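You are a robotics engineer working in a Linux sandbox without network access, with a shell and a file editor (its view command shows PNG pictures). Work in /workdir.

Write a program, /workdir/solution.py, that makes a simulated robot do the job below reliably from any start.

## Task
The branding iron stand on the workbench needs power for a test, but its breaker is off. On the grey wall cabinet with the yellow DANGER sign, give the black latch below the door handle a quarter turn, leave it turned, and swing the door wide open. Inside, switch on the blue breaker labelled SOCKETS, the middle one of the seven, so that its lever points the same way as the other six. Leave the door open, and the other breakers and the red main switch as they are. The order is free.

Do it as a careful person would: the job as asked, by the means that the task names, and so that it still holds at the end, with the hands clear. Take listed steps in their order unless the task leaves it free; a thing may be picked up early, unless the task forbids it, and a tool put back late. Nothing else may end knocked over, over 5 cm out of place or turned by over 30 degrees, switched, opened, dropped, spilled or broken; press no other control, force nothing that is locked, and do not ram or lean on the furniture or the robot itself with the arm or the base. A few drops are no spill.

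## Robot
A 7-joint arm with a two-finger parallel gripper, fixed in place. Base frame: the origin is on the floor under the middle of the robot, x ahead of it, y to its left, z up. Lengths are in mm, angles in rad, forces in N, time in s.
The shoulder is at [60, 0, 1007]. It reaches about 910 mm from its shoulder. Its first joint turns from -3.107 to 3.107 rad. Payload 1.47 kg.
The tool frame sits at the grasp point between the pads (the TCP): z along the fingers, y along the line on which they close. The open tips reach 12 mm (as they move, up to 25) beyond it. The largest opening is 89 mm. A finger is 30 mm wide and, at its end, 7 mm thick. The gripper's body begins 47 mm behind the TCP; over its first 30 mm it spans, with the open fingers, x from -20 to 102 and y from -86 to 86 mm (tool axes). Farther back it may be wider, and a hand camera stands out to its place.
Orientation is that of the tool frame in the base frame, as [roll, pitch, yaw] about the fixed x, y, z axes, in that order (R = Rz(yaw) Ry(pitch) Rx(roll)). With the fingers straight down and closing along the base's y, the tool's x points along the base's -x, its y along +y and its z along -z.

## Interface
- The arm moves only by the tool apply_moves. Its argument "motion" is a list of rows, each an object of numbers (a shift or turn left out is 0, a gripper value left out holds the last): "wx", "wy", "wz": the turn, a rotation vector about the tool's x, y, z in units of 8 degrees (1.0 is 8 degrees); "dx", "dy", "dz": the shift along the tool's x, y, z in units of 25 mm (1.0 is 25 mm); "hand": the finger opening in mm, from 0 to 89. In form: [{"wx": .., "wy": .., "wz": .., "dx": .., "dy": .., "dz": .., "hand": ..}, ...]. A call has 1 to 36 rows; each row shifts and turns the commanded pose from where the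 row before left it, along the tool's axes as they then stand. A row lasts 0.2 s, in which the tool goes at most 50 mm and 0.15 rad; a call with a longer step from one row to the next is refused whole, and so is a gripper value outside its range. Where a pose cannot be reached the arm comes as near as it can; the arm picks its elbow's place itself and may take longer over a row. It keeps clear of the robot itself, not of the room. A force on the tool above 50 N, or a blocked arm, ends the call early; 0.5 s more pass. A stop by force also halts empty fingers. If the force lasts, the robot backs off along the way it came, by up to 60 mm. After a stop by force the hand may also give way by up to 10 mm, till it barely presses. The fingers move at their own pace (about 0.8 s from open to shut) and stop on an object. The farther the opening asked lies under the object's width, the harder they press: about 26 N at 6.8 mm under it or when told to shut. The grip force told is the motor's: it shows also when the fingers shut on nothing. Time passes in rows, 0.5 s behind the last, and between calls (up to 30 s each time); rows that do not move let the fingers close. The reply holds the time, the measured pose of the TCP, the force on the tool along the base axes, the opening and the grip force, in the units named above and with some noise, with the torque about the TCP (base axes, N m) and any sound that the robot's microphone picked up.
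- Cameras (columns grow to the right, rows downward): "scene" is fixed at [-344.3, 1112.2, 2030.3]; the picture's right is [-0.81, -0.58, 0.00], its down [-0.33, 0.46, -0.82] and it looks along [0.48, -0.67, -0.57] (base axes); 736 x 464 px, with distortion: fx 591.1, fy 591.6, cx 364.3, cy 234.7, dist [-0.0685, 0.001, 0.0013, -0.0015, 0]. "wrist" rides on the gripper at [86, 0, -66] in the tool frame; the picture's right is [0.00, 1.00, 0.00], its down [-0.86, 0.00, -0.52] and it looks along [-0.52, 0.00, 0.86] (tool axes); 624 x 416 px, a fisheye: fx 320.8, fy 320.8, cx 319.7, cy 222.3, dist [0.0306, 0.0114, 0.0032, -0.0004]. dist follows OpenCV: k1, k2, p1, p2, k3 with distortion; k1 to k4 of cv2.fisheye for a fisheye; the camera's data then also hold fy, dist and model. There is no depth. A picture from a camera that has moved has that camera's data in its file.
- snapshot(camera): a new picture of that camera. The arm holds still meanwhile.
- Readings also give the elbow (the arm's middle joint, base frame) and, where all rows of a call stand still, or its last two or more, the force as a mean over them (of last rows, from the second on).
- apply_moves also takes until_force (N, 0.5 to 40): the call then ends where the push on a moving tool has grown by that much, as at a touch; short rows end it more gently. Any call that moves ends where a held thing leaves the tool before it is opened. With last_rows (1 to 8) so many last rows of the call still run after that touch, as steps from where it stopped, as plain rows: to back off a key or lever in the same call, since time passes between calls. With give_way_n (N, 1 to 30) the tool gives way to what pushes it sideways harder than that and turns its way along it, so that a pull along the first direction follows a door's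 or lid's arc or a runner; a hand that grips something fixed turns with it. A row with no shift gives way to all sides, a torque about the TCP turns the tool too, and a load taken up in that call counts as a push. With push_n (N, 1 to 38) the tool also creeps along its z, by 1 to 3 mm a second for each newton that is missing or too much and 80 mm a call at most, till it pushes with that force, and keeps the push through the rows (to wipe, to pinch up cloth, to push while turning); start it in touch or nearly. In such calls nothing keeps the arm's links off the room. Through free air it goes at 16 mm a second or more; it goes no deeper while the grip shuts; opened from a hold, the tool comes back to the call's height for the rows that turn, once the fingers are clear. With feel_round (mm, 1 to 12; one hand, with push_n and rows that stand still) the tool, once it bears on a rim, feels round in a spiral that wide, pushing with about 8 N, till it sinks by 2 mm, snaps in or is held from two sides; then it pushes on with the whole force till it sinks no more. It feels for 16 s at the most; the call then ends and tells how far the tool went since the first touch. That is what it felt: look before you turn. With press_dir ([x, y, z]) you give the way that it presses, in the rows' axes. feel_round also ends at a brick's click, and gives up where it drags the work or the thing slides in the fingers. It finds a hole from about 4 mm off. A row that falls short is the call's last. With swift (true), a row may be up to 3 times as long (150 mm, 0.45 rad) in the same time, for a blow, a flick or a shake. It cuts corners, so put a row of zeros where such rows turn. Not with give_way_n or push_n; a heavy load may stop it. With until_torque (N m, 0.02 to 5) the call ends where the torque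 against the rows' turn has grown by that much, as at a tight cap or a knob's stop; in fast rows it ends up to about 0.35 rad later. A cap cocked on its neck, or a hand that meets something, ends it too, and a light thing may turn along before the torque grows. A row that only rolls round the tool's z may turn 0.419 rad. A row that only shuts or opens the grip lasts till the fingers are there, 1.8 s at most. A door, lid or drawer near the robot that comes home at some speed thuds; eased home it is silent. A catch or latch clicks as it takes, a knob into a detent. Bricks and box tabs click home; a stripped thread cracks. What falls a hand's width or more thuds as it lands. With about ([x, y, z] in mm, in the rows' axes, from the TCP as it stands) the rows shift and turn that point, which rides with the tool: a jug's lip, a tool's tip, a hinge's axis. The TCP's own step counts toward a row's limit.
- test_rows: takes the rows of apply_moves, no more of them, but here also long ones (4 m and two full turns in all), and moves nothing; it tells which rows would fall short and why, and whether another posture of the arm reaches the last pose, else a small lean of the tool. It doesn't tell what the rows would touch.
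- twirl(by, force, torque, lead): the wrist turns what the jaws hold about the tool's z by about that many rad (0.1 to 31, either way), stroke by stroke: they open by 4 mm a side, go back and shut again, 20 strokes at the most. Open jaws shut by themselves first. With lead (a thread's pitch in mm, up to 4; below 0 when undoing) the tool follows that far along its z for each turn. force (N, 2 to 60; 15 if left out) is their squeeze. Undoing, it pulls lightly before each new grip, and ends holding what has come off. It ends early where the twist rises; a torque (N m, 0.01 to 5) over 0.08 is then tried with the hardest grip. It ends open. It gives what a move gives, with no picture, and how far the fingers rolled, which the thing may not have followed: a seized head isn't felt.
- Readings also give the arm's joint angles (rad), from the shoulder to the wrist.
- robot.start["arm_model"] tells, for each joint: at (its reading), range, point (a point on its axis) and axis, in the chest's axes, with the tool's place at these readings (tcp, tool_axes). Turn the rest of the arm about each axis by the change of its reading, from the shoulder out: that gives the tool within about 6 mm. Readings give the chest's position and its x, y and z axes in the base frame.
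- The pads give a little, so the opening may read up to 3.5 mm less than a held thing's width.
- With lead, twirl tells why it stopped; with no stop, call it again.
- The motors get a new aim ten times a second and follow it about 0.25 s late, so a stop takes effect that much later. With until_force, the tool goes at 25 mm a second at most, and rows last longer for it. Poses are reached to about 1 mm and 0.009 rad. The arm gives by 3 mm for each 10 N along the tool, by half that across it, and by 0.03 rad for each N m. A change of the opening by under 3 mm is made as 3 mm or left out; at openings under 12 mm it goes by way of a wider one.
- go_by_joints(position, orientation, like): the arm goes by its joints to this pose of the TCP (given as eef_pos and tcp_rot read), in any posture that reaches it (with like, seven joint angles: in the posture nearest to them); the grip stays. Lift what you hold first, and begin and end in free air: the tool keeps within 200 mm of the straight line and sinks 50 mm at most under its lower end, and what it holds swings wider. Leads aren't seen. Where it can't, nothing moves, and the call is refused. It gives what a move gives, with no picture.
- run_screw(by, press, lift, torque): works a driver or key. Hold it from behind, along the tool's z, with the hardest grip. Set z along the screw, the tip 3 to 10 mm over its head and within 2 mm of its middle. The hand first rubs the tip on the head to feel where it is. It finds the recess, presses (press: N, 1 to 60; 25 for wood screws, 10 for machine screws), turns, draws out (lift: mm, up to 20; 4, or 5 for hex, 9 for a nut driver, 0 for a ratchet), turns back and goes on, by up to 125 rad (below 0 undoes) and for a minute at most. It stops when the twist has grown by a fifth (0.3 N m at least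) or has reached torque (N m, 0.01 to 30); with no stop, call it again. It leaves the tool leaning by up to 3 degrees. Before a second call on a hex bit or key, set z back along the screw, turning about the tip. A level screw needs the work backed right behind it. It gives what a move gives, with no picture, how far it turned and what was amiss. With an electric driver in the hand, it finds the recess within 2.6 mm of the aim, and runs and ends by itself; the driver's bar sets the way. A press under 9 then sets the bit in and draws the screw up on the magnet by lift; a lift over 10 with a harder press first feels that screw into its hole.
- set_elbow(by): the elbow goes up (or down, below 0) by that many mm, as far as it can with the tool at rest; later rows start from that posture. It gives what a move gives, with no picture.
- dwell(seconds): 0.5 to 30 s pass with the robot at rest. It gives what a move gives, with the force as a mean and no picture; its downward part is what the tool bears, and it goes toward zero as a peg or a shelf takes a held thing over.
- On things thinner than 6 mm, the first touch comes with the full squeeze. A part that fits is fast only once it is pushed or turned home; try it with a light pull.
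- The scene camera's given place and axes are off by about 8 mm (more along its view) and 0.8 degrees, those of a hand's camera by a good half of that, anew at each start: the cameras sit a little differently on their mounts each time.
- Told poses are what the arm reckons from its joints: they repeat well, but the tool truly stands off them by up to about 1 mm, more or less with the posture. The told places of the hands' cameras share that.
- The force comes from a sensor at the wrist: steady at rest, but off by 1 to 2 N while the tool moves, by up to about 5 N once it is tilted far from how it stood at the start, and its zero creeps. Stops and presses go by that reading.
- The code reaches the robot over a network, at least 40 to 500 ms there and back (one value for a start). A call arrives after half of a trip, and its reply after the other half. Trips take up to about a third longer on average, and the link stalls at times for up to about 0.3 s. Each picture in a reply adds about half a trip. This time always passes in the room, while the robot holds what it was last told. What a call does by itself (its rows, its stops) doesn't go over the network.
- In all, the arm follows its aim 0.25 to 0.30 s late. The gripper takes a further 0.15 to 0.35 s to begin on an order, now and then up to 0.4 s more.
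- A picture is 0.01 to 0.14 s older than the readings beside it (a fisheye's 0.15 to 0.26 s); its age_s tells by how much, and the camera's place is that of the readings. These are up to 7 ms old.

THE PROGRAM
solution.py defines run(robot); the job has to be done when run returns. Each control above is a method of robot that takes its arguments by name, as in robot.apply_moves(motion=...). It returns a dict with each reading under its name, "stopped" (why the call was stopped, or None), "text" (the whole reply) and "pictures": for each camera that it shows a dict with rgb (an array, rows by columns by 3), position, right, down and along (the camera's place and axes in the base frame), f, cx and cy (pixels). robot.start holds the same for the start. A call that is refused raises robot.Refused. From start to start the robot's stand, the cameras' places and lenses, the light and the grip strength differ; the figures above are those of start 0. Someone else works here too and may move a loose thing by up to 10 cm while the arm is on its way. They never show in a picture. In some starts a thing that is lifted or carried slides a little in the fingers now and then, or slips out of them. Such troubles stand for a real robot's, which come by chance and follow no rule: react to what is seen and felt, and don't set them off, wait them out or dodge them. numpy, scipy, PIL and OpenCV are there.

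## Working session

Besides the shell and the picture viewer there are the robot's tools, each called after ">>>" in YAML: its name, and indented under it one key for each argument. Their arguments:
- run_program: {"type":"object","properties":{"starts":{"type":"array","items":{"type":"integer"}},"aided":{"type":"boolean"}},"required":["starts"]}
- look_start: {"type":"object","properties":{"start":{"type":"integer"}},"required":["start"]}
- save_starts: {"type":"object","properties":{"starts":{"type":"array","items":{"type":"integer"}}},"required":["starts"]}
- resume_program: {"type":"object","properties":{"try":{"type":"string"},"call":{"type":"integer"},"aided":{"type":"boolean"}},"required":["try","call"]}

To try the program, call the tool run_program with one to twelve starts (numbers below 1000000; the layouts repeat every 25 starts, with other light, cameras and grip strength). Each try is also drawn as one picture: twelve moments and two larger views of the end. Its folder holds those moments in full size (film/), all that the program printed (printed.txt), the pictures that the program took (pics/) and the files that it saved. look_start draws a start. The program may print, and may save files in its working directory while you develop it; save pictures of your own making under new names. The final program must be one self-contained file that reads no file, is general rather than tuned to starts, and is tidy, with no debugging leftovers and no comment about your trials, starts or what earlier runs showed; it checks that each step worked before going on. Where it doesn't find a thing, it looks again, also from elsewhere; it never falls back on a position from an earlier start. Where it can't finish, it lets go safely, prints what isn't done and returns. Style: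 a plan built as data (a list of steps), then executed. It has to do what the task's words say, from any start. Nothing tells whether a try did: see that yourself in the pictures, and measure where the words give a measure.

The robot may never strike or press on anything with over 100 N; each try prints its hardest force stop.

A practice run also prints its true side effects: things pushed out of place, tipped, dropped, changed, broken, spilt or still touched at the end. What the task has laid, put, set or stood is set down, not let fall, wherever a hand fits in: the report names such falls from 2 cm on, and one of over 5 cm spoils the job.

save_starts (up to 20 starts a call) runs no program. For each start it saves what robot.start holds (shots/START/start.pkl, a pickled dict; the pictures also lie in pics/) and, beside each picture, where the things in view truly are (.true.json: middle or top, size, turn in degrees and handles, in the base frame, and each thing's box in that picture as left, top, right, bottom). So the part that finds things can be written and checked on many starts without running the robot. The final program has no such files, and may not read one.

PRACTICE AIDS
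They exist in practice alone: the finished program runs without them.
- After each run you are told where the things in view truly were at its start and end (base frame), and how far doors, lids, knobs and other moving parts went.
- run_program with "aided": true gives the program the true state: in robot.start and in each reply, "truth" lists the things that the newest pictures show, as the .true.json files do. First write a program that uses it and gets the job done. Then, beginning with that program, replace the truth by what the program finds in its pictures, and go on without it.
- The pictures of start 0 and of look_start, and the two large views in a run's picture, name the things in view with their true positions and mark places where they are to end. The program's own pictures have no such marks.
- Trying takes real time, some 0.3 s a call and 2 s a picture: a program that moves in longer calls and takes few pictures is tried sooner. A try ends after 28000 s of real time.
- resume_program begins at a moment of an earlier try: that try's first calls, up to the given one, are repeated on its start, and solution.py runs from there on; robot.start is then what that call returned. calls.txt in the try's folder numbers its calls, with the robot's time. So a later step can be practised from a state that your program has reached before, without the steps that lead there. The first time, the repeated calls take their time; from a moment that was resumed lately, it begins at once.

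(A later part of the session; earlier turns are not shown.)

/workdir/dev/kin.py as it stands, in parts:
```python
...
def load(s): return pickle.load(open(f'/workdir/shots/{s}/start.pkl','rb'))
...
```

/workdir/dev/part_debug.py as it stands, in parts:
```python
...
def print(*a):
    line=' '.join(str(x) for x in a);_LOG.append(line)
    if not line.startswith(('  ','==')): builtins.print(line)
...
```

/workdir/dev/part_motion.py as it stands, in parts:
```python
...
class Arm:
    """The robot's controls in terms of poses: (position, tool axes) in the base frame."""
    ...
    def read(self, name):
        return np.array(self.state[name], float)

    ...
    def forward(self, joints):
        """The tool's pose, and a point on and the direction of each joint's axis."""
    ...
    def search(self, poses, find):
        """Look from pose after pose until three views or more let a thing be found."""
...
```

```bash
cd /workdir; ls; ls dev; cat dev/part_motion.py
```

```text
dev
pics
runs
shots
solution.py
start0
__pycache__
base.py
data.py
e1.py
e2.py
e3.py
e4.py
final_v1.py
kin.py
mont.py
o1.txt
o2.txt
part_debug.py
part_inject.py
part_job.py
part_motion.py
part_see.py
part_stub.py
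plan.py
t1.py
t10.py
t11.py
t12.py
t2.py
t3.py
t4.py
t5.py
t6.py
t7.py
t8.py
t9.py
v1.py
v2.py
v3.py
v4.py
v5.py
x1.py
"""Unlatch and open the wall cabinet, then switch on its SOCKETS breaker.

Everything is found with the wrist camera and confirmed by touch.  Lengths are
in mm, forces in N, and angles in degrees, save for those of the arm's joints.
"""
import warnings
from collections import namedtuple

import cv2
import numpy as np
from scipy import ndimage, optimize
from scipy.spatial.transform import Rotation

UP = np.array([0.0, 0.0, 1.0])

# The hand.
WIDE = 89            # largest opening
REACH = 25           # how far the shut fingertips stand beyond the TCP
HALF_FINGER = 15     # half of a finger's width
GIVE = 0.5           # mm by which the aim is eased for each newton of side load
GUARD = 12           # force that ends a move near the cabinet

# Arm postures that keep the elbow low on the right, away from the robot's mast.
ELBOW_UPRIGHT = (-0.49, -0.21, 0.0, 1.15, 0.0, 2.12, 0.0)
HAND_DOWN = (0.3, -0.7, -0.2, 1.8, 0.0, 1.7, 0.0)
HAND_LEVEL = (1.1, -0.79, 0.17, 2.34, 1.69, -1.22, -1.58)
HAND_FORWARD = (0.9, -0.6, 0.1, 2.4, 1.5, -1.1, -1.3)
HAND_PULLING = (0.3, -0.98, -0.1, 2.42, 0.35, 0.5, -0.45)
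HAND_REACHING = (0.9, 0.0, 0.0, 1.7, 1.3, -0.4, -1.3)

# Places close to the robot from which to search for the door: TCP and heading.
LOOKOUTS = [((330, 100, 1330), 15), ((330, 240, 1330), 15), ((330, 30, 1330), 15),
            ((330, 70, 1280), 5), ((330, 170, 1280), 15), ((330, 280, 1310), 25)]

# Places for a closer look, as (right, out, up) from the latch and from the door's middle.
# Three views are needed; the others are for looking again.
LATCH_STATIONS = [(-50, 90, 140), (50, 90, 140), (0, 90, 70), (-30, 90, 100), (30, 90, 100), (0, 110, 150)]
BREAKER_STATIONS = [(-50, 120, 40), (50, 120, 40), (0, 60, 0), (-40, 90, -20), (40, 90, -20), (0, 140, 60)]

# The cabinet.
BLACK = 0.48         # brightness, against the cabinet's grey, under which a thing is black
LATCH_FRONT = 11     # from the middle of the latch's bar to its front
HANDLE_RADIUS = 6
TURNED = 80          # least tilt of the latch that counts as a quarter turn
AJAR = 22            # door angle at which the hand fits behind the door
WIDE_OPEN = 90       # least door angle that counts as wide open
ALIKE = 3            # levers whose heights differ by less than this point the same way


class Trouble(Exception):
    """A step could not be done, or did not work."""


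# ------------------------------------------------------------------ geometry

def level(heading):
    """The horizontal unit vector of a heading."""
    return np.array([np.cos(np.radians(heading)), np.sin(np.radians(heading)), 0.0])


def facing(heading, dip=0.0, roll=0.0):
    """Tool axes with the fingers along a heading and, at no roll, the camera on top."""
    ahead = np.array([[0.0, 0.0, 1.0], [0.0, -1.0, 0.0], [1.0, 0.0, 0.0]])
    return (Rotation.from_euler("ZY", [heading, dip], degrees=True).as_matrix() @ ahead
            @ Rotation.from_euler("z", roll, degrees=True).as_matrix())


def roll_pitch_yaw(axes):
    """With the camera straight on top, roll and yaw are not unique; any pair that fits will do."""
    with warnings.catch_warnings():
        warnings.filterwarnings("ignore", "Gimbal lock")
        return Rotation.from_matrix(axes).as_euler("xyz").tolist()


class Panel:
    """An upright plane that can swing towards the robot about its origin.

    A place on it is given from the origin as (right, out of the plane, up).
    """

    def __init__(self, origin, heading):
        self.origin = np.array(origin, float)
        self.heading = heading

    def axes(self, swing=0.0):
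        return np.array([level(self.heading - swing - 90), -level(self.heading - swing), UP])

    def point(self, place, swing=0.0):
        return self.origin + np.asarray(place, float) @ self.axes(swing)

    def place(self, point):
        return (np.asarray(point, float) - self.origin) @ self.axes().T

    def swing(self, place, point):
        """The swing that carries a place on the panel to a point."""
        right, out, _ = self.place(point)
        return np.degrees(np.arctan2(out, right) - np.arctan2(place[1], place[0]))


# ----------------------------------------------------------------------- arm

class Arm:
    """The robot's controls in terms of poses: (position, tool axes) in the base frame."""

    def __init__(self, robot):
        self.robot = robot
        self.state = robot.start
        self.model = {key: np.array(robot.start["arm_model"][key], float)
                      for key in ("at", "range", "point", "axis", "tcp", "tool_axes")}
        self.chest = np.array(robot.start["chest position"], float)

    def read(self, name):
        return np.array(self.state[name], float)

    @property
    def position(self):
        return self.read("eef_pos")

    @property
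    def axes(self):
        return Rotation.from_euler("xyz", self.read("tcp_rot")).as_matrix()

    def is_at(self, position):
        return np.linalg.norm(self.position - position) < 15

    def forward(self, joints):
        """The tool's pose, and a point on and the direction of each joint's axis."""
        turn, shift, points, directions = np.eye(3), self.chest, [], []
        for angle, point, axis in zip(joints - self.model["at"], self.model["point"], self.model["axis"]):
            points.append(turn @ point + shift)
            directions.append(turn @ axis)
            turn = turn @ Rotation.from_rotvec(angle * axis / np.linalg.norm(axis)).as_matrix()
            shift = points[-1] - turn @ point
        return (turn @ self.model["tcp"] + shift, turn @ self.model["tool_axes"].T,
                np.array(points), np.array(directions))

    def inverse(self, position, axes, posture):
        """The joint angles near a posture that give a pose."""
        joints = np.array(posture, float)
        for _ in range(100):
            tcp, tool, points, directions = self.forward(joints)
            error = np.r_[(position - tcp) / 300, Rotation.from_matrix(axes @ tool.T).as_rotvec()]
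            if np.linalg.norm(error) < 1e-4:
                return joints
            jacobian = np.vstack([np.cross(directions, tcp - points).T / 300, directions.T])
            step = jacobian.T @ np.linalg.solve(jacobian @ jacobian.T + 1e-3 * np.eye(6), error)
            joints = np.clip(joints + step * min(1, 0.3 / np.abs(step).max()), *self.model["range"].T)
        raise Trouble("the place is out of the arm's reach")

    def assume(self, goal):
        """Go to a posture through free air, in hops so short that the way is known."""
        for hops in range(1, 30):
            path = np.linspace(self.read("joint angles"), goal, hops + 1)
            chain = [self.forward(joints) for joints in path]
            heights = [np.r_[tcp[2], points[3:, 2]] for tcp, _, points, _ in chain]
            if np.diff(heights, axis=0).min() > -42 and np.abs(path[1] - path[0]).max() < 0.9:
                break
        for joints, (tcp, tool, points, _) in zip(path[1:], chain[1:]):
            self.state = self.robot.go_by_joints(position=tcp.tolist(), orientation=roll_pitch_yaw(tool),
                                                 like=joints.tolist())
            astray = np.linalg.norm(self.forward(self.read("joint angles"))[2] - points, axis=1).max()
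            if self.state["stopped"] or astray > 50:
                raise Trouble("the arm did not get into its posture")

    def travel(self, position, axes, posture):
        """Go to a pose by the joints, ending near a posture."""
        self.assume(self.inverse(np.asarray(position, float), axes, posture))

    def move(self, *poses, step=25.0, turn=7.0, **stops):
        """Run straight from pose to pose; True if a force or a torque ended the move."""
        position, axes, rows = self.position, self.axes, []
        for goal, goal_axes in poses:
            shift = np.asarray(goal, float) - position
            twist = Rotation.from_matrix(axes.T @ goal_axes).as_rotvec(degrees=True)
            count = int(np.ceil(max(1, np.linalg.norm(shift) / step, np.linalg.norm(twist) / turn)))
            for _ in range(count):
                values = np.r_[axes.T @ shift / 25, twist / 8] / count
                rows.append(dict(zip(("dx", "dy", "dz", "wx", "wy", "wz"), values.tolist())))
                axes = axes @ Rotation.from_rotvec(twist / count, degrees=True).as_matrix()
            position = position + shift
        for first in range(0, len(rows), 36):
            self.state = self.robot.apply_moves(motion=rows[first:first + 36], **stops)
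            if self.state["stopped"]:
                return True
        return False

    def go(self, *poses, **stops):
        """Move through free air, and make sure of having arrived."""
        goal, goal_axes = poses[-1]
        for way, slack in ((poses, 2.0), (poses[-1:], 6.0)):
            if self.move(*way, **stops):
                raise Trouble("the hand met something on its way")
            twist = Rotation.from_matrix(self.axes.T @ goal_axes).magnitude()
            if max(np.linalg.norm(self.position - goal), 100 * twist) < slack:
                return
        raise Trouble("the hand fell short of its place")

    def grip(self, opening):
        """Drive the fingers to an opening; gives the opening that they reach."""
        self.state = self.robot.apply_moves(motion=[{"hand": opening}])
        return self.state["grip_width"]

    def back_off(self, distance):
        self.go((self.position - distance * self.axes[:, 2], self.axes), until_force=GUARD)

    def rest(self):
        """Stand still for a moment; gives the force on the tool."""
        self.state = self.robot.dwell(seconds=0.5)
        return self.read("force")

    def look(self):
        """Take a picture, after a pause that is longer than the camera's lag."""
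        self.robot.dwell(seconds=0.5)
        return View(self.robot.snapshot(camera="wrist")["pictures"]["wrist"])

    def search(self, poses, find):
        """Look from pose after pose until three views or more let a thing be found."""
        views = []
        for pose in poses:
            self.go(pose)
            views.append(self.look())
            for first in range(len(views) - 2):
                found = find(views[first:])
                if found is not None:
                    return found
        raise Trouble("nothing of the kind can be made out")
```

```bash
cd /workdir; cat dev/part_job.py; cat dev/part_debug.py; cat dev/x1.py
```

```text
# ----------------------------------------------------------------------- job

class Job:
    """The steps of the job, and what they learn about the cabinet.

    The camera's mounting is known only roughly.  So there are two panels for the
    shut door: where it is seen, and where the hand finds it, as felt at the latch.
    Places are the same on both.
    """

    def __init__(self, robot):
        self.arm = Arm(robot)
        self.seen = self.door = None
        self.sign = self.latch = self.handle = self.levers = None
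        self.latch_felt = False
        self.tilt = 0.0        # how far the latch is turned
        self.swing = 0.0       # how far the door stands open

    def pose(self, place, yaw=0.0, dip=0.0, roll=0.0, swing=0.0):
        """The TCP at a place on the door; the yaw counts from square to the cabinet."""
        return self.door.point(place, swing), facing(self.door.heading + yaw, dip, roll)

    def align(self, latch_point, direction):
        """Shift the door along a direction, to where its latch is felt."""
        self.door.origin += direction * ((latch_point - self.door.point(self.latch)) @ direction)

    def middle(self):
        """The place of the door's middle: below the sign, level with the handle."""
        return np.array([self.sign[0], 0, self.handle[2]])

    def parking(self):
        return self.pose(self.middle() + (0, 140, 40))

    def throw(self):
        """How far the middle lever hangs below the other six."""
        return np.median(np.delete(self.levers[:, 2], 3)) - self.levers[3, 2]

    def raise_hand(self):
        """Bring the elbow to the right, then tip the fingers up to point at the wall."""
        arm = self.arm
        arm.grip(WIDE)
        if arm.read("elbow")[1] > 50:
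            arm.go(((340, -150, 1330), arm.axes))
            arm.assume(ELBOW_UPRIGHT)
        arm.travel((330, 20, 1290), facing(0, 70), HAND_DOWN)
        position, heading = LOOKOUTS[0]
        arm.travel(position, facing(heading, -10), HAND_LEVEL)

    def survey_door(self):
        poses = [(position, facing(heading, -10)) for position, heading in LOOKOUTS]
        self.seen, self.sign, self.latch = self.arm.search(poses, find_door)
        self.door = Panel(self.seen.origin, self.seen.heading)

    def survey_fittings(self):
        poses = [self.pose(self.latch + station) for station in LATCH_STATIONS]
        self.arm.travel(*poses[0], HAND_FORWARD)
        self.arm.grip(WIDE)
        self.latch, self.handle = self.arm.search(
            poses, lambda views: find_fittings(views, self.seen, self.latch))

    def feel_latch(self):
        """Touch the latch's front with the shut fingers; on a miss, look for it anew."""
        arm = self.arm
        arm.go(self.pose(self.latch + (0, 65, 0)))
        arm.grip(0)
        self.latch_felt = arm.move(self.pose(self.latch + (0, 12, 0)), step=2, until_force=5)
        if self.latch_felt:
            self.align(arm.position + arm.axes @ (0, 0, REACH + LATCH_FRONT), arm.axes[:, 2])
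        arm.go(self.pose(self.latch + (0, 60, 0)))
        if not self.latch_felt:
            self.survey_fittings()

    def turn_latch(self):
        """Turn the latch anticlockwise, out of its keeper and up to its stop; then look at it."""
        arm = self.arm
        arm.go(self.pose(self.latch + (0, 60, 0), roll=-self.tilt))
        arm.grip(48)
        unloaded = arm.rest()
        arm.go(self.pose(self.latch + (0, LATCH_FRONT + 4, 0), roll=-self.tilt), step=5, until_force=8)
        if not 8 < arm.grip(0) < 25:
            raise Trouble("the fingers did not close on the latch")
        self.align(arm.position, arm.axes[:, 1])

        def roll(angle, **options):
            relief = (arm.rest() - unloaded) * GIVE
            turned = arm.axes @ Rotation.from_euler("z", -angle, degrees=True).as_matrix()
            return arm.move((arm.position + relief, turned), **options)

        drag = 0.3
        for _ in range(int((75 - self.tilt) / 15)):
            if roll(15, turn=4, until_torque=1.2):
                raise Trouble("the latch does not turn")
            drag = max(drag, abs(arm.read("ft_torque") @ arm.axes[:, 2]))
        roll(45, turn=1.2, until_torque=drag + 0.15)
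        self.align(arm.position, arm.axes[:, 1])
        arm.grip(48)
        arm.back_off(42)
        arm.go(self.pose(self.latch + LATCH_STATIONS[2]))
        arm.grip(WIDE)
        for station in LATCH_STATIONS[2:]:
            arm.go(self.pose(self.latch + station))
            self.tilt = latch_tilt(arm.look(), self.seen, self.latch)
            if self.tilt is not None:
                return
        raise Trouble("the latch is no longer in sight")

    def pull_ajar(self):
        """Pull the handle along its arc, easing any side load, for as long as it is held."""
        arm, door = self.arm, self.door
        position, axes = self.pose(self.handle, 25, 18, swing=self.swing)
        arm.travel(position - 70 * axes[:, 2], axes, HAND_PULLING)
        arm.grip(36)
        unloaded = arm.rest()
        arm.go((position - 6 * axes[:, 2], axes), step=5, until_force=8)
        arm.grip(0)
        grasp = Panel(door.origin, door.heading - self.swing).place(arm.position)
        for _ in range(15):
            if not 6 < arm.state["grip_width"] < 22:
                break
            self.swing = door.swing(grasp, arm.position)
            if self.swing > AJAR - 0.7:
                break
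            goal = min(self.swing + 3, AJAR)
            pull = door.point(grasp, goal) - door.point(grasp, self.swing)
            load = arm.read("force") - unloaded
            relief = (load - pull * (load @ pull) / (pull @ pull)) * GIVE
            yaw = Rotation.from_euler("z", (goal - self.swing) / 4, degrees=True).as_matrix()
            if arm.move((arm.position + pull + relief, yaw @ arm.axes), step=4, until_force=25):
                break
        arm.grip(30)
        arm.back_off(38)

    def push_wide(self):
        """Reach round the door's edge, and push its inner face until it meets its stop."""
        arm = self.arm
        radius, _, height = self.handle + (0, 0, 40)

        def behind(right, out, swing):
            return self.pose((radius + right, out, height), 100 + swing / 20, 15, swing=swing)

        def sweep(first, last):
            return [behind(np.interp(swing, (AJAR, 100), (-24, -124)), -40, swing)
                    for swing in np.linspace(first, last, 10)]

        arm.go(self.pose((radius + 116, 55, height - 40), 45, 18, swing=self.swing), until_force=GUARD)
        arm.grip(0)
        arm.go(behind(126, -65, self.swing), behind(-24, -65, self.swing), until_force=GUARD)
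        unloaded = arm.rest()
        if arm.move(*sweep(self.swing, WIDE_OPEN), until_force=20):
            raise Trouble("something is in the door's way")
        drag = np.linalg.norm(arm.read("force") - unloaded)
        if arm.move(*sweep(WIDE_OPEN, 120), step=1.5, until_force=drag + 4):
            self.swing = self.door.swing((radius - 124, -40, height), arm.position)
        arm.go(behind(-144, -120, 100))

    def reach_in(self):
        self.arm.travel(*self.pose(self.middle() + (-70, 150, 40), 25), HAND_REACHING)
        self.survey_levers()

    def survey_levers(self):
        poses = [self.pose(self.middle() + station) for station in BREAKER_STATIONS]
        self.levers = self.arm.search(poses, lambda views: find_levers(views, self.seen))

    def flip_breaker(self):
        """Lift the middle lever to its stop with the top edge of the shut fingers; then look at it."""
        arm, lever = self.arm, self.levers[3]
        axes = facing(self.door.heading + 15, -5)
        edge = axes @ (HALF_FINGER, 0, REACH)

        def edge_at(out, up):
            return self.door.point(lever + (0, out, up)) - edge, axes

        arm.go(edge_at(60, -28))
        arm.go(edge_at(1, -28), step=5, until_force=6)
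        unloaded = arm.rest()
        for _ in range(30):
            arm.move((arm.position + 3 * UP, arm.axes))
            push = (unloaded - arm.read("force")) @ UP
            rise = (arm.position + edge - self.door.point(lever)) @ UP
            if push > (14 if rise > 0 else 40) or rise > 25:
                break
        arm.move((arm.position - 20 * UP, arm.axes))
        arm.go(edge_at(70, -10))
        self.survey_levers()

    def withdraw(self):
        self.arm.go(self.parking())

    def let_go(self):
        """Release whatever the fingers hold, and draw them back from the cabinet."""
        arm = self.arm
        try:
            if arm.state["grip_width"] > 5:
                arm.grip(min(arm.state["grip_width"] + 25, WIDE))
            if self.door is not None:
                arm.back_off(40)
        except (Trouble, arm.robot.Refused) as trouble:
            print(f"Could not draw the hand back: {trouble}.")


Step = namedtuple("Step", "what act done tries")

PLAN = [
    Step("raise the hand to look ahead", Job.raise_hand, lambda job: job.arm.is_at(LOOKOUTS[0][0]), 1),
    Step("find the door with the DANGER sign", Job.survey_door, lambda job: job.door is not None, 1),
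    Step("find its latch and its handle", Job.survey_fittings, lambda job: job.handle is not None, 1),
    Step("feel for the latch", Job.feel_latch, lambda job: job.latch_felt, 3),
    Step("give the latch a quarter turn", Job.turn_latch, lambda job: job.tilt > TURNED, 3),
    Step("pull the door ajar", Job.pull_ajar, lambda job: job.swing > AJAR - 2, 3),
    Step("swing the door wide open", Job.push_wide, lambda job: job.swing >= WIDE_OPEN, 1),
    Step("find the seven breakers", Job.reach_in, lambda job: job.levers is not None, 1),
    Step("switch on the SOCKETS breaker", Job.flip_breaker, lambda job: abs(job.throw()) < ALIKE, 3),
    Step("draw the hand clear", Job.withdraw, lambda job: job.arm.is_at(job.parking()[0]), 1),
]


def perform(step, job):
    """Carry out a step, again if need be, until its check holds."""
    for _ in range(step.tries):
        if not step.done(job):
            step.act(job)
    if not step.done(job):
        raise Trouble("it did not work")


def run(robot):
    job = Job(robot)
    for number, step in enumerate(PLAN):
        try:
            perform(step, job)
        except (Trouble, robot.Refused) as trouble:
            print(f"Could not {step.what}: {trouble}.")
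            job.let_go()
            print("Not done: " + "; ".join(left.what for left in PLAN[number:]) + ".")
            return
    print("The latch is turned, the door stands wide open and the SOCKETS breaker is on.")


# ---- development harness
import warnings, time
np.set_printoptions(precision=2,suppress=True,linewidth=200)
class Logged:
    def __init__(s,r): s.r=r; s.start=r.start; s.Refused=r.Refused
    def __getattr__(s,name):
        f=getattr(s.r,name)
        def call(**kw):
            l=f(**kw)
            if name=='apply_moves' or (name=='go_by_joints' and l['stopped']):
                R=Rotation.from_euler('xyz',l['tcp_rot']).as_matrix()
                print('  .',l['time_s'],'n',len(kw.get('motion',[])),l['eef_pos'],'z',R[:,2],'roll %.1f'%np.degrees(np.arctan2(R[2,1],R[2,0])),'F',l['force'],'T',l['ft_torque'],'w',l['grip_width'],l['grasp_force'],'q',np.round(l['joint angles'],2),(l['stopped'] or '')[:50],[x for x in l['text'].split('\n') if 'sound' in x or 'heard' in x or 'short' in x])
            if name=='snapshot': print('  . snap')
            return l
        return call
import builtins
_LOG=[]
def print(*a):
    line=' '.join(str(x) for x in a);_LOG.append(line)
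    if not line.startswith(('  ','==')): builtins.print(line)
_perform=perform
def perform(step,job):
    def act(job):
        print('==',step.what);step.act(job)
        d=job.door
        if d is not None:
            print('== > hinge',d.origin,'hd %.1f'%d.heading,'shift',d.origin-job.seen.origin,'latch',d.point(job.latch),'handle',None if job.handle is None else d.point(job.handle),'tilt',round(job.tilt,1),'swing %.1f'%job.swing,'' if job.levers is None else ('lever',d.point(job.levers[3]),round(job.throw(),1)))
    _perform(step._replace(act=act),job)
_run=run
def run(robot):
    try: _run(Logged(robot))
    finally: open('log.txt','w').write('\n'.join(_LOG)+'\n')
import numpy as np
from scipy.spatial.transform import Rotation
np.set_printoptions(precision=1,suppress=True)
def run(robot):
    s=robot.start;R=Rotation.from_euler('xyz',s['tcp_rot']).as_matrix();f0=np.array(s['force']);p0=np.array(s['eef_pos'])
    def show(t,l): print(t,l['time_s'],np.array(l['eef_pos'])-p0,np.array(l['force'])-f0,l['stopped'],[x for x in l['text'].split('\n') if 'heard' in x])
    def rows(v,n): d=R.T@np.array(v,float)/25/n;return [dict(dx=d[0],dy=d[1],dz=d[2])]*n
    show('touch',robot.apply_moves(motion=rows((0,0,24),12),until_force=4))
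    for F in (10,16,22,28,34,38):
        l=robot.apply_moves(motion=[{}]*5,push_n=F,press_dir=(R.T@[0,0,1.]).tolist());show('push %d'%F,l)
        if l['eef_pos'][2]-p0[2]>32: break
    show('rest',robot.dwell(seconds=0.5))
    show('down',robot.apply_moves(motion=rows((0,0,-20),2)))
```

```bash
cd /workdir; ls runs | tail -20; ls runs/021_start25006; grep -n "" runs/021_start25006/log.txt | sed -n '/switch on/,$p' | cut -c1-260 | head -60; tail -5 runs/021_start25006/printed.txt
```

```text
018_start5016
018_start6017
018_start7019
018_start8020
018_start9021
019_start4
020_start20000
020_start21001
020_start22002
020_start23004
020_start24005
020_start25006
020_start26007
020_start27008
020_start28009
020_start29010
020_start30012
020_start31018
021_start25006
022_start25006
calls.txt
film
film.png
log.txt
pics
printed.txt
solution.py
77:== switch on the SOCKETS breaker
78:  . 197.0 n 3 [613.4, 344.9, 1241.2] z [0.96 0.25 0.08] roll -0.1 F [1.5, 2.2, 2.2] T [-0.07, 0.34, -0.31] w 0.0 20.8 q [ 0.82  0.24  0.    1.9   0.8  -0.84 -0.65]  []
79:  . 200.0 n 12 [674.0, 344.2, 1243.0] z [0.96 0.25 0.09] roll -0.2 F [1.1, 2.0, 2.6] T [-0.08, 0.39, -0.29] w 0.0 21.0 q [ 0.75  0.38 -0.03  1.7   0.72 -0.75 -0.6 ]  []
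80:  . 202.0 n 1 [673.7, 344.6, 1245.1] z [0.96 0.25 0.09] roll -0.2 F [1.6, 2.3, 2.5] T [-0.07, 0.38, -0.31] w 0.0 20.5 q [ 0.75  0.38 -0.04  1.7   0.72 -0.74 -0.6 ]  []
81:  . 202.8 n 1 [673.6, 344.7, 1248.3] z [0.96 0.25 0.09] roll -0.2 F [1.4, 2.3, 2.3] T [-0.06, 0.35, -0.33] w 0.0 20.8 q [ 0.75  0.38 -0.04  1.7   0.73 -0.74 -0.61]  []
82:  . 203.7 n 1 [673.6, 344.5, 1251.5] z [0.96 0.25 0.09] roll -0.2 F [1.4, 2.1, 2.0] T [-0.05, 0.31, -0.3] w 0.0 21.2 q [ 0.76  0.37 -0.04  1.69  0.74 -0.73 -0.62]  []
83:  . 204.5 n 1 [673.6, 344.5, 1254.8] z [0.96 0.25 0.09] roll -0.2 F [1.3, 1.9, 2.3] T [-0.07, 0.36, -0.27] w 0.0 21.3 q [ 0.76  0.37 -0.04  1.68  0.75 -0.72 -0.63]  []
84:  . 205.3 n 1 [673.7, 344.7, 1257.6] z [0.96 0.25 0.09] roll -0.2 F [1.6, 2.2, 1.9] T [-0.05, 0.3, -0.3] w 0.0 20.7 q [ 0.76  0.37 -0.04  1.67  0.76 -0.72 -0.64]  []
85:  . 206.2 n 1 [673.9, 344.3, 1260.3] z [0.96 0.25 0.09] roll -0.2 F [1.6, 2.2, 1.5] T [-0.06, 0.38, -0.31] w 0.0 21.1 q [ 0.76  0.37 -0.04  1.67  0.77 -0.71 -0.65]  []
86:  . 207.9 n 1 [673.9, 344.3, 1260.6] z [0.97 0.25 0.08] roll -0.0 F [-0.9, 0.4, -3.0] T [-0.1, 0.5, -0.33] w 0.0 21.8 q [ 0.77  0.36 -0.05  1.66  0.78 -0.7  -0.68]  []
87:  . 208.7 n 1 [673.7, 344.3, 1260.8] z [0.97 0.25 0.07] roll -0.0 F [-2.3, -0.4, -5.7] T [-0.11, 0.53, -0.33] w 0.0 21.9 q [ 0.77  0.36 -0.05  1.66  0.8  -0.69 -0.68]  []
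88:  . 209.6 n 1 [673.5, 344.6, 1261.1] z [0.97 0.25 0.07] roll 0.1 F [-3.8, -1.5, -8.8] T [-0.11, 0.54, -0.34] w 0.0 22.1 q [ 0.78  0.36 -0.05  1.66  0.81 -0.69 -0.7 ]  []
89:  . 210.4 n 1 [673.5, 344.7, 1261.4] z [0.97 0.25 0.07] roll 0.2 F [-4.8, -2.5, -11.7] T [-0.11, 0.57, -0.35] w 0.0 22.3 q [ 0.78  0.36 -0.05  1.66  0.82 -0.68 -0.71]  []
90:  . 211.2 n 1 [673.4, 344.6, 1261.7] z [0.97 0.25 0.06] roll 0.1 F [-5.1, -3.0, -13.8] T [-0.11, 0.58, -0.35] w 0.0 22.6 q [ 0.78  0.36 -0.06  1.65  0.83 -0.68 -0.72]  []
91:  . 212.1 n 1 [673.4, 344.8, 1262.2] z [0.97 0.25 0.06] roll 0.3 F [-6.0, -4.1, -16.8] T [-0.12, 0.63, -0.35] w 0.0 22.5 q [ 0.79  0.35 -0.06  1.65  0.84 -0.67 -0.73]  []
92:  . 212.9 n 1 [673.6, 344.7, 1262.2] z [0.97 0.25 0.05] roll 0.4 F [-6.3, -4.3, -16.9] T [-0.12, 0.63, -0.37] w 0.0 21.8 q [ 0.79  0.35 -0.06  1.64  0.85 -0.66 -0.74]  []
93:  . 213.8 n 1 [673.7, 344.7, 1262.3] z [0.97 0.25 0.05] roll 0.5 F [-6.5, -4.5, -17.0] T [-0.12, 0.6, -0.34] w 0.0 21.5 q [ 0.8   0.35 -0.06  1.64  0.87 -0.66 -0.76]  []
94:  . 214.7 n 1 [673.5, 344.7, 1262.6] z [0.97 0.25 0.05] roll 0.7 F [-4.9, -3.8, -22.4] T [-0.14, 0.65, -0.3] w 0.0 22.2 q [ 0.8   0.35 -0.07  1.64  0.87 -0.65 -0.77]  []
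95:  . 215.6 n 1 [673.4, 344.7, 1262.6] z [0.97 0.25 0.04] roll 0.6 F [-4.9, -3.6, -22.4] T [-0.07, 0.66, -0.32] w 0.0 22.5 q [ 0.8   0.35 -0.07  1.64  0.89 -0.65 -0.78]  []
96:  . 216.4 n 1 [673.4, 344.8, 1262.8] z [0.97 0.25 0.04] roll 0.8 F [-5.4, -3.7, -22.7] T [-0.05, 0.66, -0.32] w 0.0 21.7 q [ 0.81  0.35 -0.07  1.63  0.9  -0.64 -0.79]  []
97:  . 217.8 n 1 [673.1, 344.7, 1262.7] z [0.97 0.25 0.03] roll 0.9 F [2.2, 2.0, -2.4] T [-0.08, 0.4, -0.23] w 0.0 22.1 q [ 0.81  0.35 -0.07  1.63  0.91 -0.64 -0.81] stopped in row 1: the arm was blocked (hand on som []
98:  . 218.6 n 1 [673.0, 344.7, 1262.8] z [0.97 0.25 0.03] roll 0.9 F [0.3, 0.7, -5.6] T [-0.07, 0.44, -0.24] w 0.0 22.1 q [ 0.81  0.35 -0.08  1.62  0.93 -0.63 -0.82]  []
99:  . 219.4 n 1 [673.0, 344.7, 1262.9] z [0.97 0.25 0.02] roll 1.0 F [-1.0, -0.8, -10.5] T [-0.06, 0.47, -0.24] w 0.0 22.0 q [ 0.82  0.34 -0.08  1.62  0.94 -0.62 -0.84]  []
100:  . 220.3 n 1 [672.9, 344.6, 1263.0] z [0.97 0.25 0.02] roll 1.0 F [-2.3, -1.6, -13.6] T [-0.05, 0.51, -0.27] w 0.0 22.3 q [ 0.82  0.34 -0.08  1.61  0.96 -0.62 -0.85]  []
101:  . 221.1 n 1 [672.6, 344.5, 1263.3] z [0.97 0.24 0.01] roll 1.0 F [-3.6, -2.8, -17.2] T [-0.04, 0.53, -0.27] w 0.0 21.6 q [ 0.83  0.34 -0.09  1.61  0.97 -0.61 -0.87]  []
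102:  . 222.0 n 1 [672.5, 344.5, 1263.4] z [0.97 0.25 0.01] roll 1.0 F [-4.8, -3.4, -20.2] T [-0.04, 0.58, -0.27] w 0.0 21.9 q [ 0.83  0.34 -0.09  1.61  0.99 -0.61 -0.88]  []
103:  . 222.8 n 1 [672.5, 344.5, 1263.5] z [0.97 0.24 0.  ] roll 1.2 F [-5.9, -4.3, -23.2] T [-0.04, 0.59, -0.28] w 0.0 22.4 q [ 0.83  0.34 -0.09  1.6   1.   -0.6  -0.9 ]  []
104:  . 223.7 n 1 [672.4, 344.4, 1263.6] z [ 0.97  0.24 -0.  ] roll 1.3 F [-5.9, -4.4, -23.3] T [-0.03, 0.6, -0.27] w 0.0 21.8 q [ 0.84  0.34 -0.1   1.59  1.02 -0.6  -0.92]  []
105:  . 224.5 n 1 [672.3, 344.4, 1263.6] z [ 0.97  0.25 -0.01] roll 1.4 F [-6.0, -4.4, -23.3] T [-0.03, 0.58, -0.34] w 0.0 21.8 q [ 0.84  0.34 -0.1   1.59  1.04 -0.59 -0.93]  []
106:  . 225.4 n 1 [672.3, 344.3, 1263.7] z [ 0.97  0.25 -0.01] roll 1.5 F [-6.5, -4.7, -23.6] T [-0.03, 0.59, -0.33] w 0.0 21.6 q [ 0.85  0.34 -0.1   1.58  1.05 -0.59 -0.95]  []
107:  . 226.2 n 1 [672.2, 344.3, 1263.8] z [ 0.97  0.24 -0.02] roll 1.7 F [-6.7, -4.6, -23.5] T [-0.03, 0.57, -0.33] w 0.0 22.3 q [ 0.85  0.34 -0.11  1.58  1.07 -0.58 -0.97]  []
108:  . 227.1 n 1 [672.1, 344.4, 1263.6] z [ 0.97  0.24 -0.02] roll 1.9 F [-7.0, -4.4, -23.8] T [-0.03, 0.56, -0.33] w 0.0 22.5 q [ 0.86  0.34 -0.11  1.57  1.09 -0.58 -0.99]  []
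109:  . 228.4 n 1 [671.7, 344.3, 1263.6] z [ 0.97  0.24 -0.03] roll 2.0 F [0.2, 1.6, -3.6] T [-0.08, 0.43, -0.28] w 0.0 20.9 q [ 0.86  0.34 -0.12  1.56  1.11 -0.57 -1.02] stopped in row 1: the arm was blocked (hand on som []
110:  . 230.2 n 1 [671.6, 344.0, 1239.4] z [ 0.97  0.25 -0.03] roll 2.1 F [1.1, 1.9, 2.3] T [-0.09, 0.38, -0.27] w 0.0 21.2 q [ 0.83  0.34 -0.08  1.65  0.98 -0.62 -0.87]  []
111:  . 231.4 n 3 [603.6, 344.8, 1261.2] z [0.96 0.25 0.09] roll 0.2 F [1.7, 2.6, 2.5] T [-0.06, 0.39, -0.34] w 0.0 21.1 q [ 0.86  0.2  -0.02  1.88  0.85 -0.82 -0.72]  []
112:  . 233.3 n 6 [504.3, 401.8, 1334.2] z [ 1.   -0.02 -0.  ] roll -0.1 F [2.0, 1.8, 1.8] T [0.01, 0.29, -0.31] w 0.0 21.1 q [ 1.12  0.49  0.09  1.03  1.55 -1.22 -1.63]  []
113:  . snap
114:  . 236.8 n 4 [502.7, 303.4, 1334.4] z [ 1. -0.  0.] roll -0.1 F [1.7, 1.9, 1.8] T [0.0, 0.32, -0.32] w 0.0 21.2 q [ 1.03  0.09  0.06  1.63  1.49 -1.11 -1.4 ]  []
115:  . snap
116:  . 239.4 n 4 [563.0, 350.6, 1294.8] z [ 1.   -0.02  0.  ] roll -0.0 F [2.1, 2.0, 1.6] T [0.0, 0.28, -0.35] w 0.0 21.0 q [ 1.    0.35  0.04  1.4   1.45 -1.07 -1.36]  []
117:  . snap
118:== > hinge [ 626.05  666.82 1409.35] hd -0.6 shift [-2.02 -2.2   1.56] latch [ 583.58  105.18 1150.14] handle [ 587.34  105.14 1294.14] tilt 91.4 swing 104.5 ('lever', array([ 697.19,  349.86, 1286.95]), np.float64(19.0))
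119:== switch on the SOCKETS breaker
120:  . 242.1 n 3 [613.4, 345.4, 1241.5] z [0.97 0.25 0.08] roll -0.2 F [1.6, 2.1, 2.6] T [-0.07, 0.39, -0.29] w 0.0 20.7 q [ 0.83  0.24 -0.01  1.89  0.8  -0.84 -0.65]  []
121:  . 245.3 n 12 [674.1, 343.7, 1241.6] z [0.96 0.25 0.09] roll 0.4 F [1.5, 2.0, 2.3] T [-0.07, 0.36, -0.27] w 0.0 20.8 q [ 0.75  0.38 -0.04  1.72  0.7  -0.74 -0.58]  []
122:  . 248.1 n 1 [674.2, 342.7, 1243.6] z [0.96 0.26 0.09] roll 0.3 F [1.2, 2.2, 2.7] T [-0.08, 0.41, -0.31] w 0.0 20.9 q [ 0.75  0.37 -0.05  1.72  0.7  -0.74 -0.59]  []
123:  . 248.9 n 1 [674.2, 343.0, 1246.9] z [0.96 0.26 0.09] roll 0.3 F [1.2, 2.1, 2.2] T [-0.06, 0.34, -0.3] w 0.0 21.0 q [ 0.76  0.37 -0.05  1.71  0.71 -0.73 -0.6 ]  []
124:  . 249.7 n 1 [674.0, 342.9, 1250.4] z [0.96 0.26 0.09] roll 0.3 F [1.7, 1.8, 2.9] T [-0.09, 0.44, -0.23] w 0.0 20.7 q [ 0.76  0.36 -0.05  1.7   0.72 -0.72 -0.61]  []
125:  . 250.6 n 1 [674.2, 342.9, 1252.9] z [0.96 0.25 0.09] roll 0.3 F [1.4, 2.3, 2.3] T [-0.06, 0.36, -0.32] w 0.0 21.3 q [ 0.76  0.36 -0.05  1.7   0.72 -0.72 -0.62]  []
126:  . 251.4 n 1 [674.2, 342.8, 1256.0] z [0.96 0.26 0.09] roll 0.3 F [1.5, 1.9, 2.6] T [-0.08, 0.39, -0.27] w 0.0 21.1 q [ 0.76  0.36 -0.06  1.69  0.73 -0.71 -0.63]  []
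127:  . 252.3 n 1 [674.1, 342.7, 1259.1] z [0.96 0.26 0.09] roll 0.3 F [1.3, 1.9, 2.5] T [-0.08, 0.39, -0.27] w 0.0 20.8 q [ 0.77  0.36 -0.06  1.68  0.74 -0.7  -0.64]  []
128:  . 253.3 n 1 [674.2, 343.1, 1261.4] z [0.96 0.26 0.09] roll 0.4 F [1.7, 1.9, 0.6] T [-0.08, 0.37, -0.26] w 0.0 20.8 q [ 0.77  0.36 -0.06  1.68  0.75 -0.7  -0.65]  []
129:  . 254.1 n 1 [674.2, 343.2, 1261.5] z [0.96 0.26 0.08] roll 0.4 F [0.2, 0.6, 0.4] T [-0.09, 0.42, -0.27] w 0.0 22.0 q [ 0.77  0.35 -0.06  1.68  0.76 -0.69 -0.66]  []
130:  . 255.0 n 1 [674.2, 343.1, 1261.6] z [0.96 0.25 0.07] roll 0.5 F [-1.0, -0.7, -5.3] T [-0.11, 0.47, -0.26] w 0.0 21.9 q [ 0.78  0.35 -0.06  1.67  0.78 -0.68 -0.67]  []
131:  . 255.8 n 1 [674.1, 343.1, 1261.7] z [0.96 0.26 0.07] roll 0.5 F [-1.7, -2.6, -8.7] T [-0.09, 0.5, -0.29] w 0.0 21.8 q [ 0.78  0.35 -0.07  1.67  0.79 -0.68 -0.68]  []
132:  . 256.6 n 1 [674.0, 343.1, 1261.8] z [0.96 0.25 0.07] roll 0.6 F [-2.8, -3.5, -11.5] T [-0.1, 0.53, -0.28] w 0.0 21.8 q [ 0.78  0.35 -0.07  1.67  0.8  -0.67 -0.7 ]  []
133:  . 257.5 n 1 [674.1, 342.9, 1261.8] z [0.97 0.25 0.06] roll 0.7 F [-4.1, -4.7, -14.7] T [-0.1, 0.54, -0.29] w 0.0 22.3 q [ 0.79  0.35 -0.07  1.66  0.81 -0.67 -0.71]  []
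134:  . 258.3 n 1 [673.9, 342.9, 1262.0] z [0.97 0.25 0.06] roll 0.7 F [-5.0, -5.3, -16.7] T [-0.11, 0.57, -0.29] w 0.0 22.4 q [ 0.79  0.35 -0.07  1.66  0.82 -0.66 -0.71]  []
135:  . 259.2 n 1 [673.9, 342.9, 1262.2] z [0.97 0.26 0.05] roll 0.8 F [-5.7, -4.3, -16.5] T [-0.13, 0.6, -0.32] w 0.0 22.2 q [ 0.79  0.34 -0.08  1.66  0.83 -0.65 -0.72]  []
136:  . 260.0 n 1 [673.8, 342.9, 1262.3] z [0.97 0.26 0.05] roll 0.8 F [-6.1, -4.3, -16.8] T [-0.03, 0.59, -0.33] w 0.0 22.1 q [ 0.8   0.34 -0.08  1.66  0.84 -0.65 -0.74]  []
Could not switch on the SOCKETS breaker: it did not work.
Not done: switch on the SOCKETS breaker; draw the hand clear.
```

```bash
cd /workdir; sed -n 98,116p runs/021_start25006/calls.txt | cut -c1-300; cat dev/part_see.py | sed -n '/def find_levers/,$p'
```

```text
98 189.8 s dwell
99 189.9 s snapshot
100 191.4 s apply_moves
101 192.6 s dwell
102 192.7 s snapshot
103 194.2 s apply_moves
104 195.3 s dwell
105 195.4 s snapshot
106 197.0 s apply_moves
107 200.0 s apply_moves
108 201.1 s dwell
109 202.0 s apply_moves
110 202.8 s apply_moves
111 203.7 s apply_moves
112 204.5 s apply_moves
113 205.3 s apply_moves
114 206.2 s apply_moves
115 207.9 s apply_moves
116 208.7 s apply_moves
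def find_levers(views, door):
    """The places of the seven blue levers, from left to right."""
    origins, rays = [], []
    for view in views:
        blue = cv2.GaussianBlur(view.blue - 1.1 * view.red, (0, 0), 1.0) > 0.055
        levers = patches(blue, 25)
        if len(levers) >= 7:
            origins.append(view.position)
            rays.append(view.rays(sorted(ndimage.center_of_mass(lever)[::-1] for lever in levers[:7])))
    if len(origins) < 2:
        return None
    places = np.array([door.place(meet(origins, each)) for each in np.swapaxes(rays, 0, 1)])
    gaps = np.diff(places[:, 0])
    in_a_row = np.ptp(gaps) < 0.25 * gaps.mean() and np.ptp(places[:, 1:], axis=0).max() < 35
    return places if in_a_row and places[:, 1].max() < 0 else None
```

```bash
cd /workdir/dev; ls ../shots | head -3; cat > y1.py <<'EOF'
import pickle,numpy as np,glob
exec(open('part_motion.py').read())
np.set_printoptions(precision=2,suppress=True,linewidth=200)
st=pickle.load(open(sorted(glob.glob('../shots/*/start.pkl'))[0],'rb'))
class R: start=st
a=Arm(R)
print(a.model['range'])
for q,F in (([0.76,0.37,-0.04,1.67,0.76,-0.72,-0.64],(0,0,25)),([0.81,0.35,-0.07,1.63,0.9,-0.64,-0.79],(7,6,25)),([0.79,0.35,-0.06,1.65,0.84,-0.67,-0.73],(7.5,6.3,19)),([0.86,0.34,-0.11,1.57,1.09,-0.58,-0.99],(8.5,6.6,26))):
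    tcp,tool,pts,dirs=a.forward(np.array(q))
    c=tcp+tool@[15,0,15]
    print(tcp,'\n',np.einsum('ij,ij->i',dirs,np.cross((c-pts)/1000,F)))
print(pts,dirs)
EOF
python y1.py
```

```text
0
1
10
[[-3.05  3.05]
 [-2.02  2.06]
 [-3.05  3.05]
 [-0.05  3.16]
 [-3.05  3.05]
 [-1.66  3.11]
 [-3.05  3.05]]
[ 674.19  344.16 1258.87] 
 [  0.   -17.35  -1.63 -13.63  -3.46  -4.98  -0.  ]
[ 671.41  349.05 1261.74] 
 [  1.28 -14.69  -0.51 -13.65  -4.39  -3.06  -0.06]
[ 671.92  344.98 1264.26] 
 [  1.32 -10.4    0.03 -10.29  -3.41  -2.    -0.06]
[ 670.54  346.02 1264.48] 
 [  1.15 -14.64  -0.85 -14.16  -4.94  -2.22  -0.05]
[[  60.2    -0.1  1007.1 ]
 [  60.2    -0.1  1007.1 ]
 [ 123.98   74.01 1283.29]
 [ 160.43  107.47 1265.91]
 [ 415.23  345.75 1225.68]
 [ 415.23  345.75 1225.68]
 [ 525.33  309.34 1267.4 ]] [[ 0.    0.    1.  ]
 [-0.76  0.65  0.  ]
 [ 0.22  0.25  0.94]
 [-0.69  0.73 -0.04]
 [ 0.69  0.64 -0.33]
 [-0.12  0.56  0.82]
 [ 0.97  0.24 -0.02]]
```

View /workdir/runs/021_start25006/film.png

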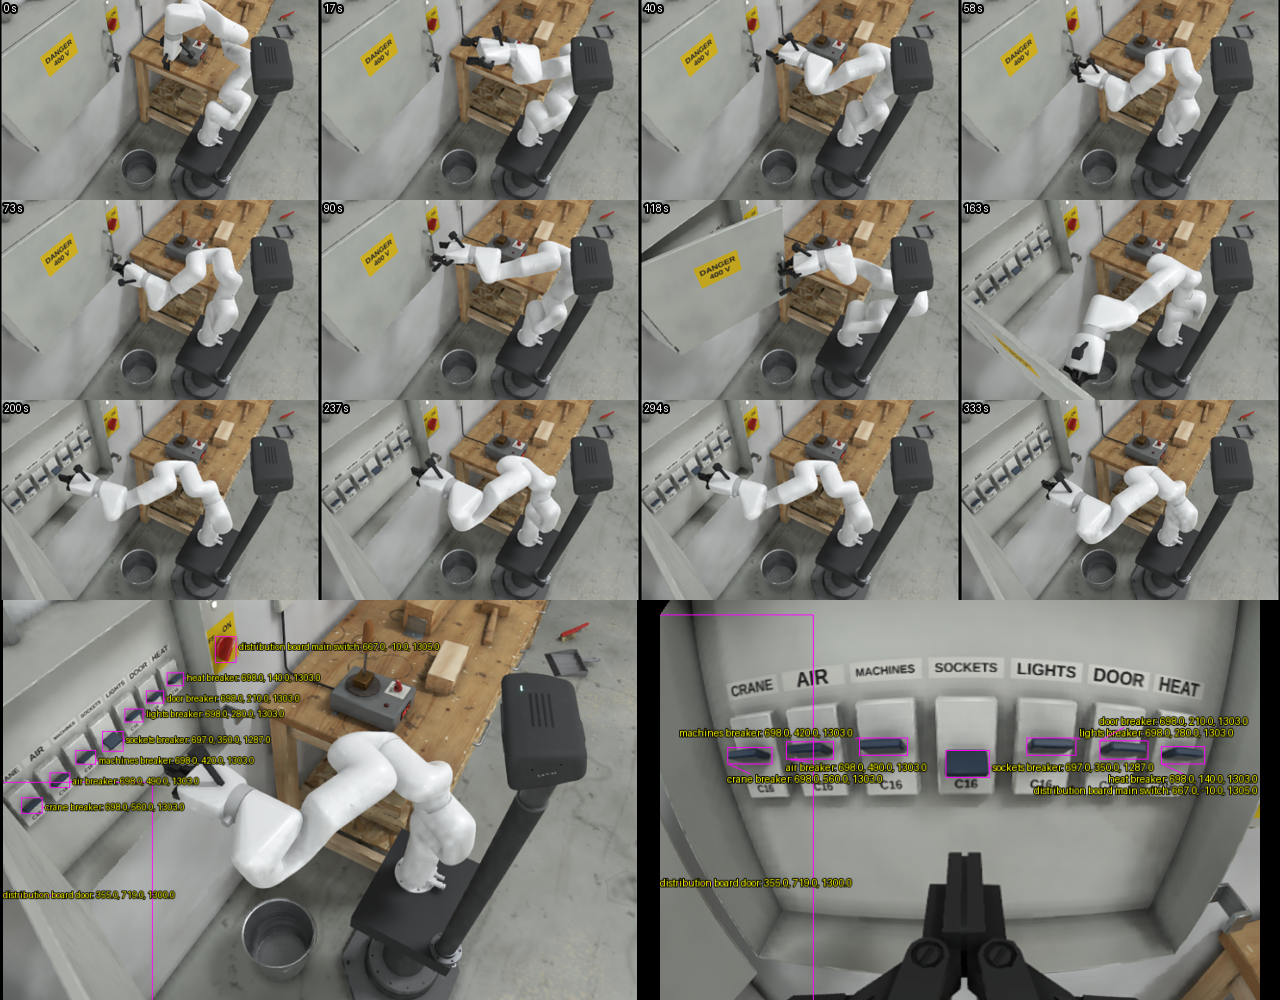

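```bash
cd /workdir; cat > dev/y2.py <<'EOF'
import glob,re,numpy as np
for f in sorted(glob.glob('runs/01[6-8]*/log.txt')):
    L=open(f).read().split('\n')
    i=[k for k,l in enumerate(L) if l.startswith('== switch on')]
    if not i: continue
    out=[];f0=None
    for l in L[i[0]+2:]:
        if 'snap' in l or l.startswith('=='): break
        m=re.search(r'n (\d+) \[(.*?)\].*F \[(.*?)\]',l)
        p=eval(m.group(2));F=np.array(eval(m.group(3)))
        if f0 is None: f0=F;x=p[0];continue
        if m.group(1)!='1': break
        d=F-f0
        if np.linalg.norm(d)>1.5 or out: out.append('%.0f:%.0f/%.0f%s'%(p[2]-1260,-d[2],-d[0],'*' if 'click' in l else ''))
    print(f.split('/')[1],'%.0f'%x,' '.join(out))
EOF
python dev/y2.py
```

```text
016_start10 572 1:-0/1 1:8/4 2:10/5 2:13/6 14:8/4 16:10/5 24:2/2* 24:1/0 24:9/1 24:15/2 10:-1/-0
016_start11 623 0:3/-0 1:3/1 1:8/2 2:10/3 8:11/3 14:4/3 24:1/2* 23:-0/-0 23:5/0 23:12/2 24:14/2 13:-0/-0
016_start5 623 2:4/2 4:11/4 13:3/1 13:4/0 12:0/-0* 19:0/-0 22:0/-0 23:3/-0 23:10/1 24:15/2 9:0/-0
017_start0 675 
```

```bash
cd /workdir; ls runs | head -80 | tr '\n' ' '; ls runs/018_start1003; sed -i 's/runs\/01\[6-8\]\*\/log.txt/runs\/0*\/log.txt/' dev/y2.py; python dev/y2.py | cut -c1-250; grep -l "click" runs/0*/printed.txt | wc -l
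```

```text
002_start1 004_start1 005_start1 006_start1 007_start1 008_start1 009_start2 010_start2 011_start1 012_start1 013_start1 014_start0 014_start2 015_start0 015_start10 015_start11 015_start12 015_start18 015_start2 015_start4 015_start5 015_start6 015_start7 015_start8 015_start9 016_start10 016_start11 016_start5 017_start0 017_start4 018_start10022 018_start1003 018_start11023 018_start12024 018_start2013 018_start3014 018_start4015 018_start5016 018_start6017 018_start7019 018_start8020 018_start9021 019_start4 020_start20000 020_start21001 020_start22002 020_start23004 020_start24005 020_start25006 020_start26007 020_start27008 020_start28009 020_start29010 020_start30012 020_start31018 021_start25006 022_start25006 calls.txt
film
film.png
pics
printed.txt
solution.py
016_start10 572 1:-0/1 1:8/4 2:10/5 2:13/6 14:8/4 16:10/5 24:2/2* 24:1/0 24:9/1 24:15/2 10:-1/-0
016_start11 623 0:3/-0 1:3/1 1:8/2 2:10/3 8:11/3 14:4/3 24:1/2* 23:-0/-0 23:5/0 23:12/2 24:14/2 13:-0/-0
016_start5 623 2:4/2 4:11/4 13:3/1 13:4/0 12:0/-0* 19:0/-0 22:0/-0 23:3/-0 23:10/1 24:15/2 9:0/-0
017_start0 675 
021_start25006 674 1:6/2 1:8/3 1:11/5 1:14/6 2:16/6 2:19/7 2:20/7 2:20/8 3:25/6 3:25/6 3:25/6 3:5/-1 3:8/1 3:13/2 3:16/3 3:20/5 3:23/6 4:26/7 4:26/7 4:26/7 4:26/8 4:26/8 4:26/8 4:6/1 -21:0/-0
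8
```

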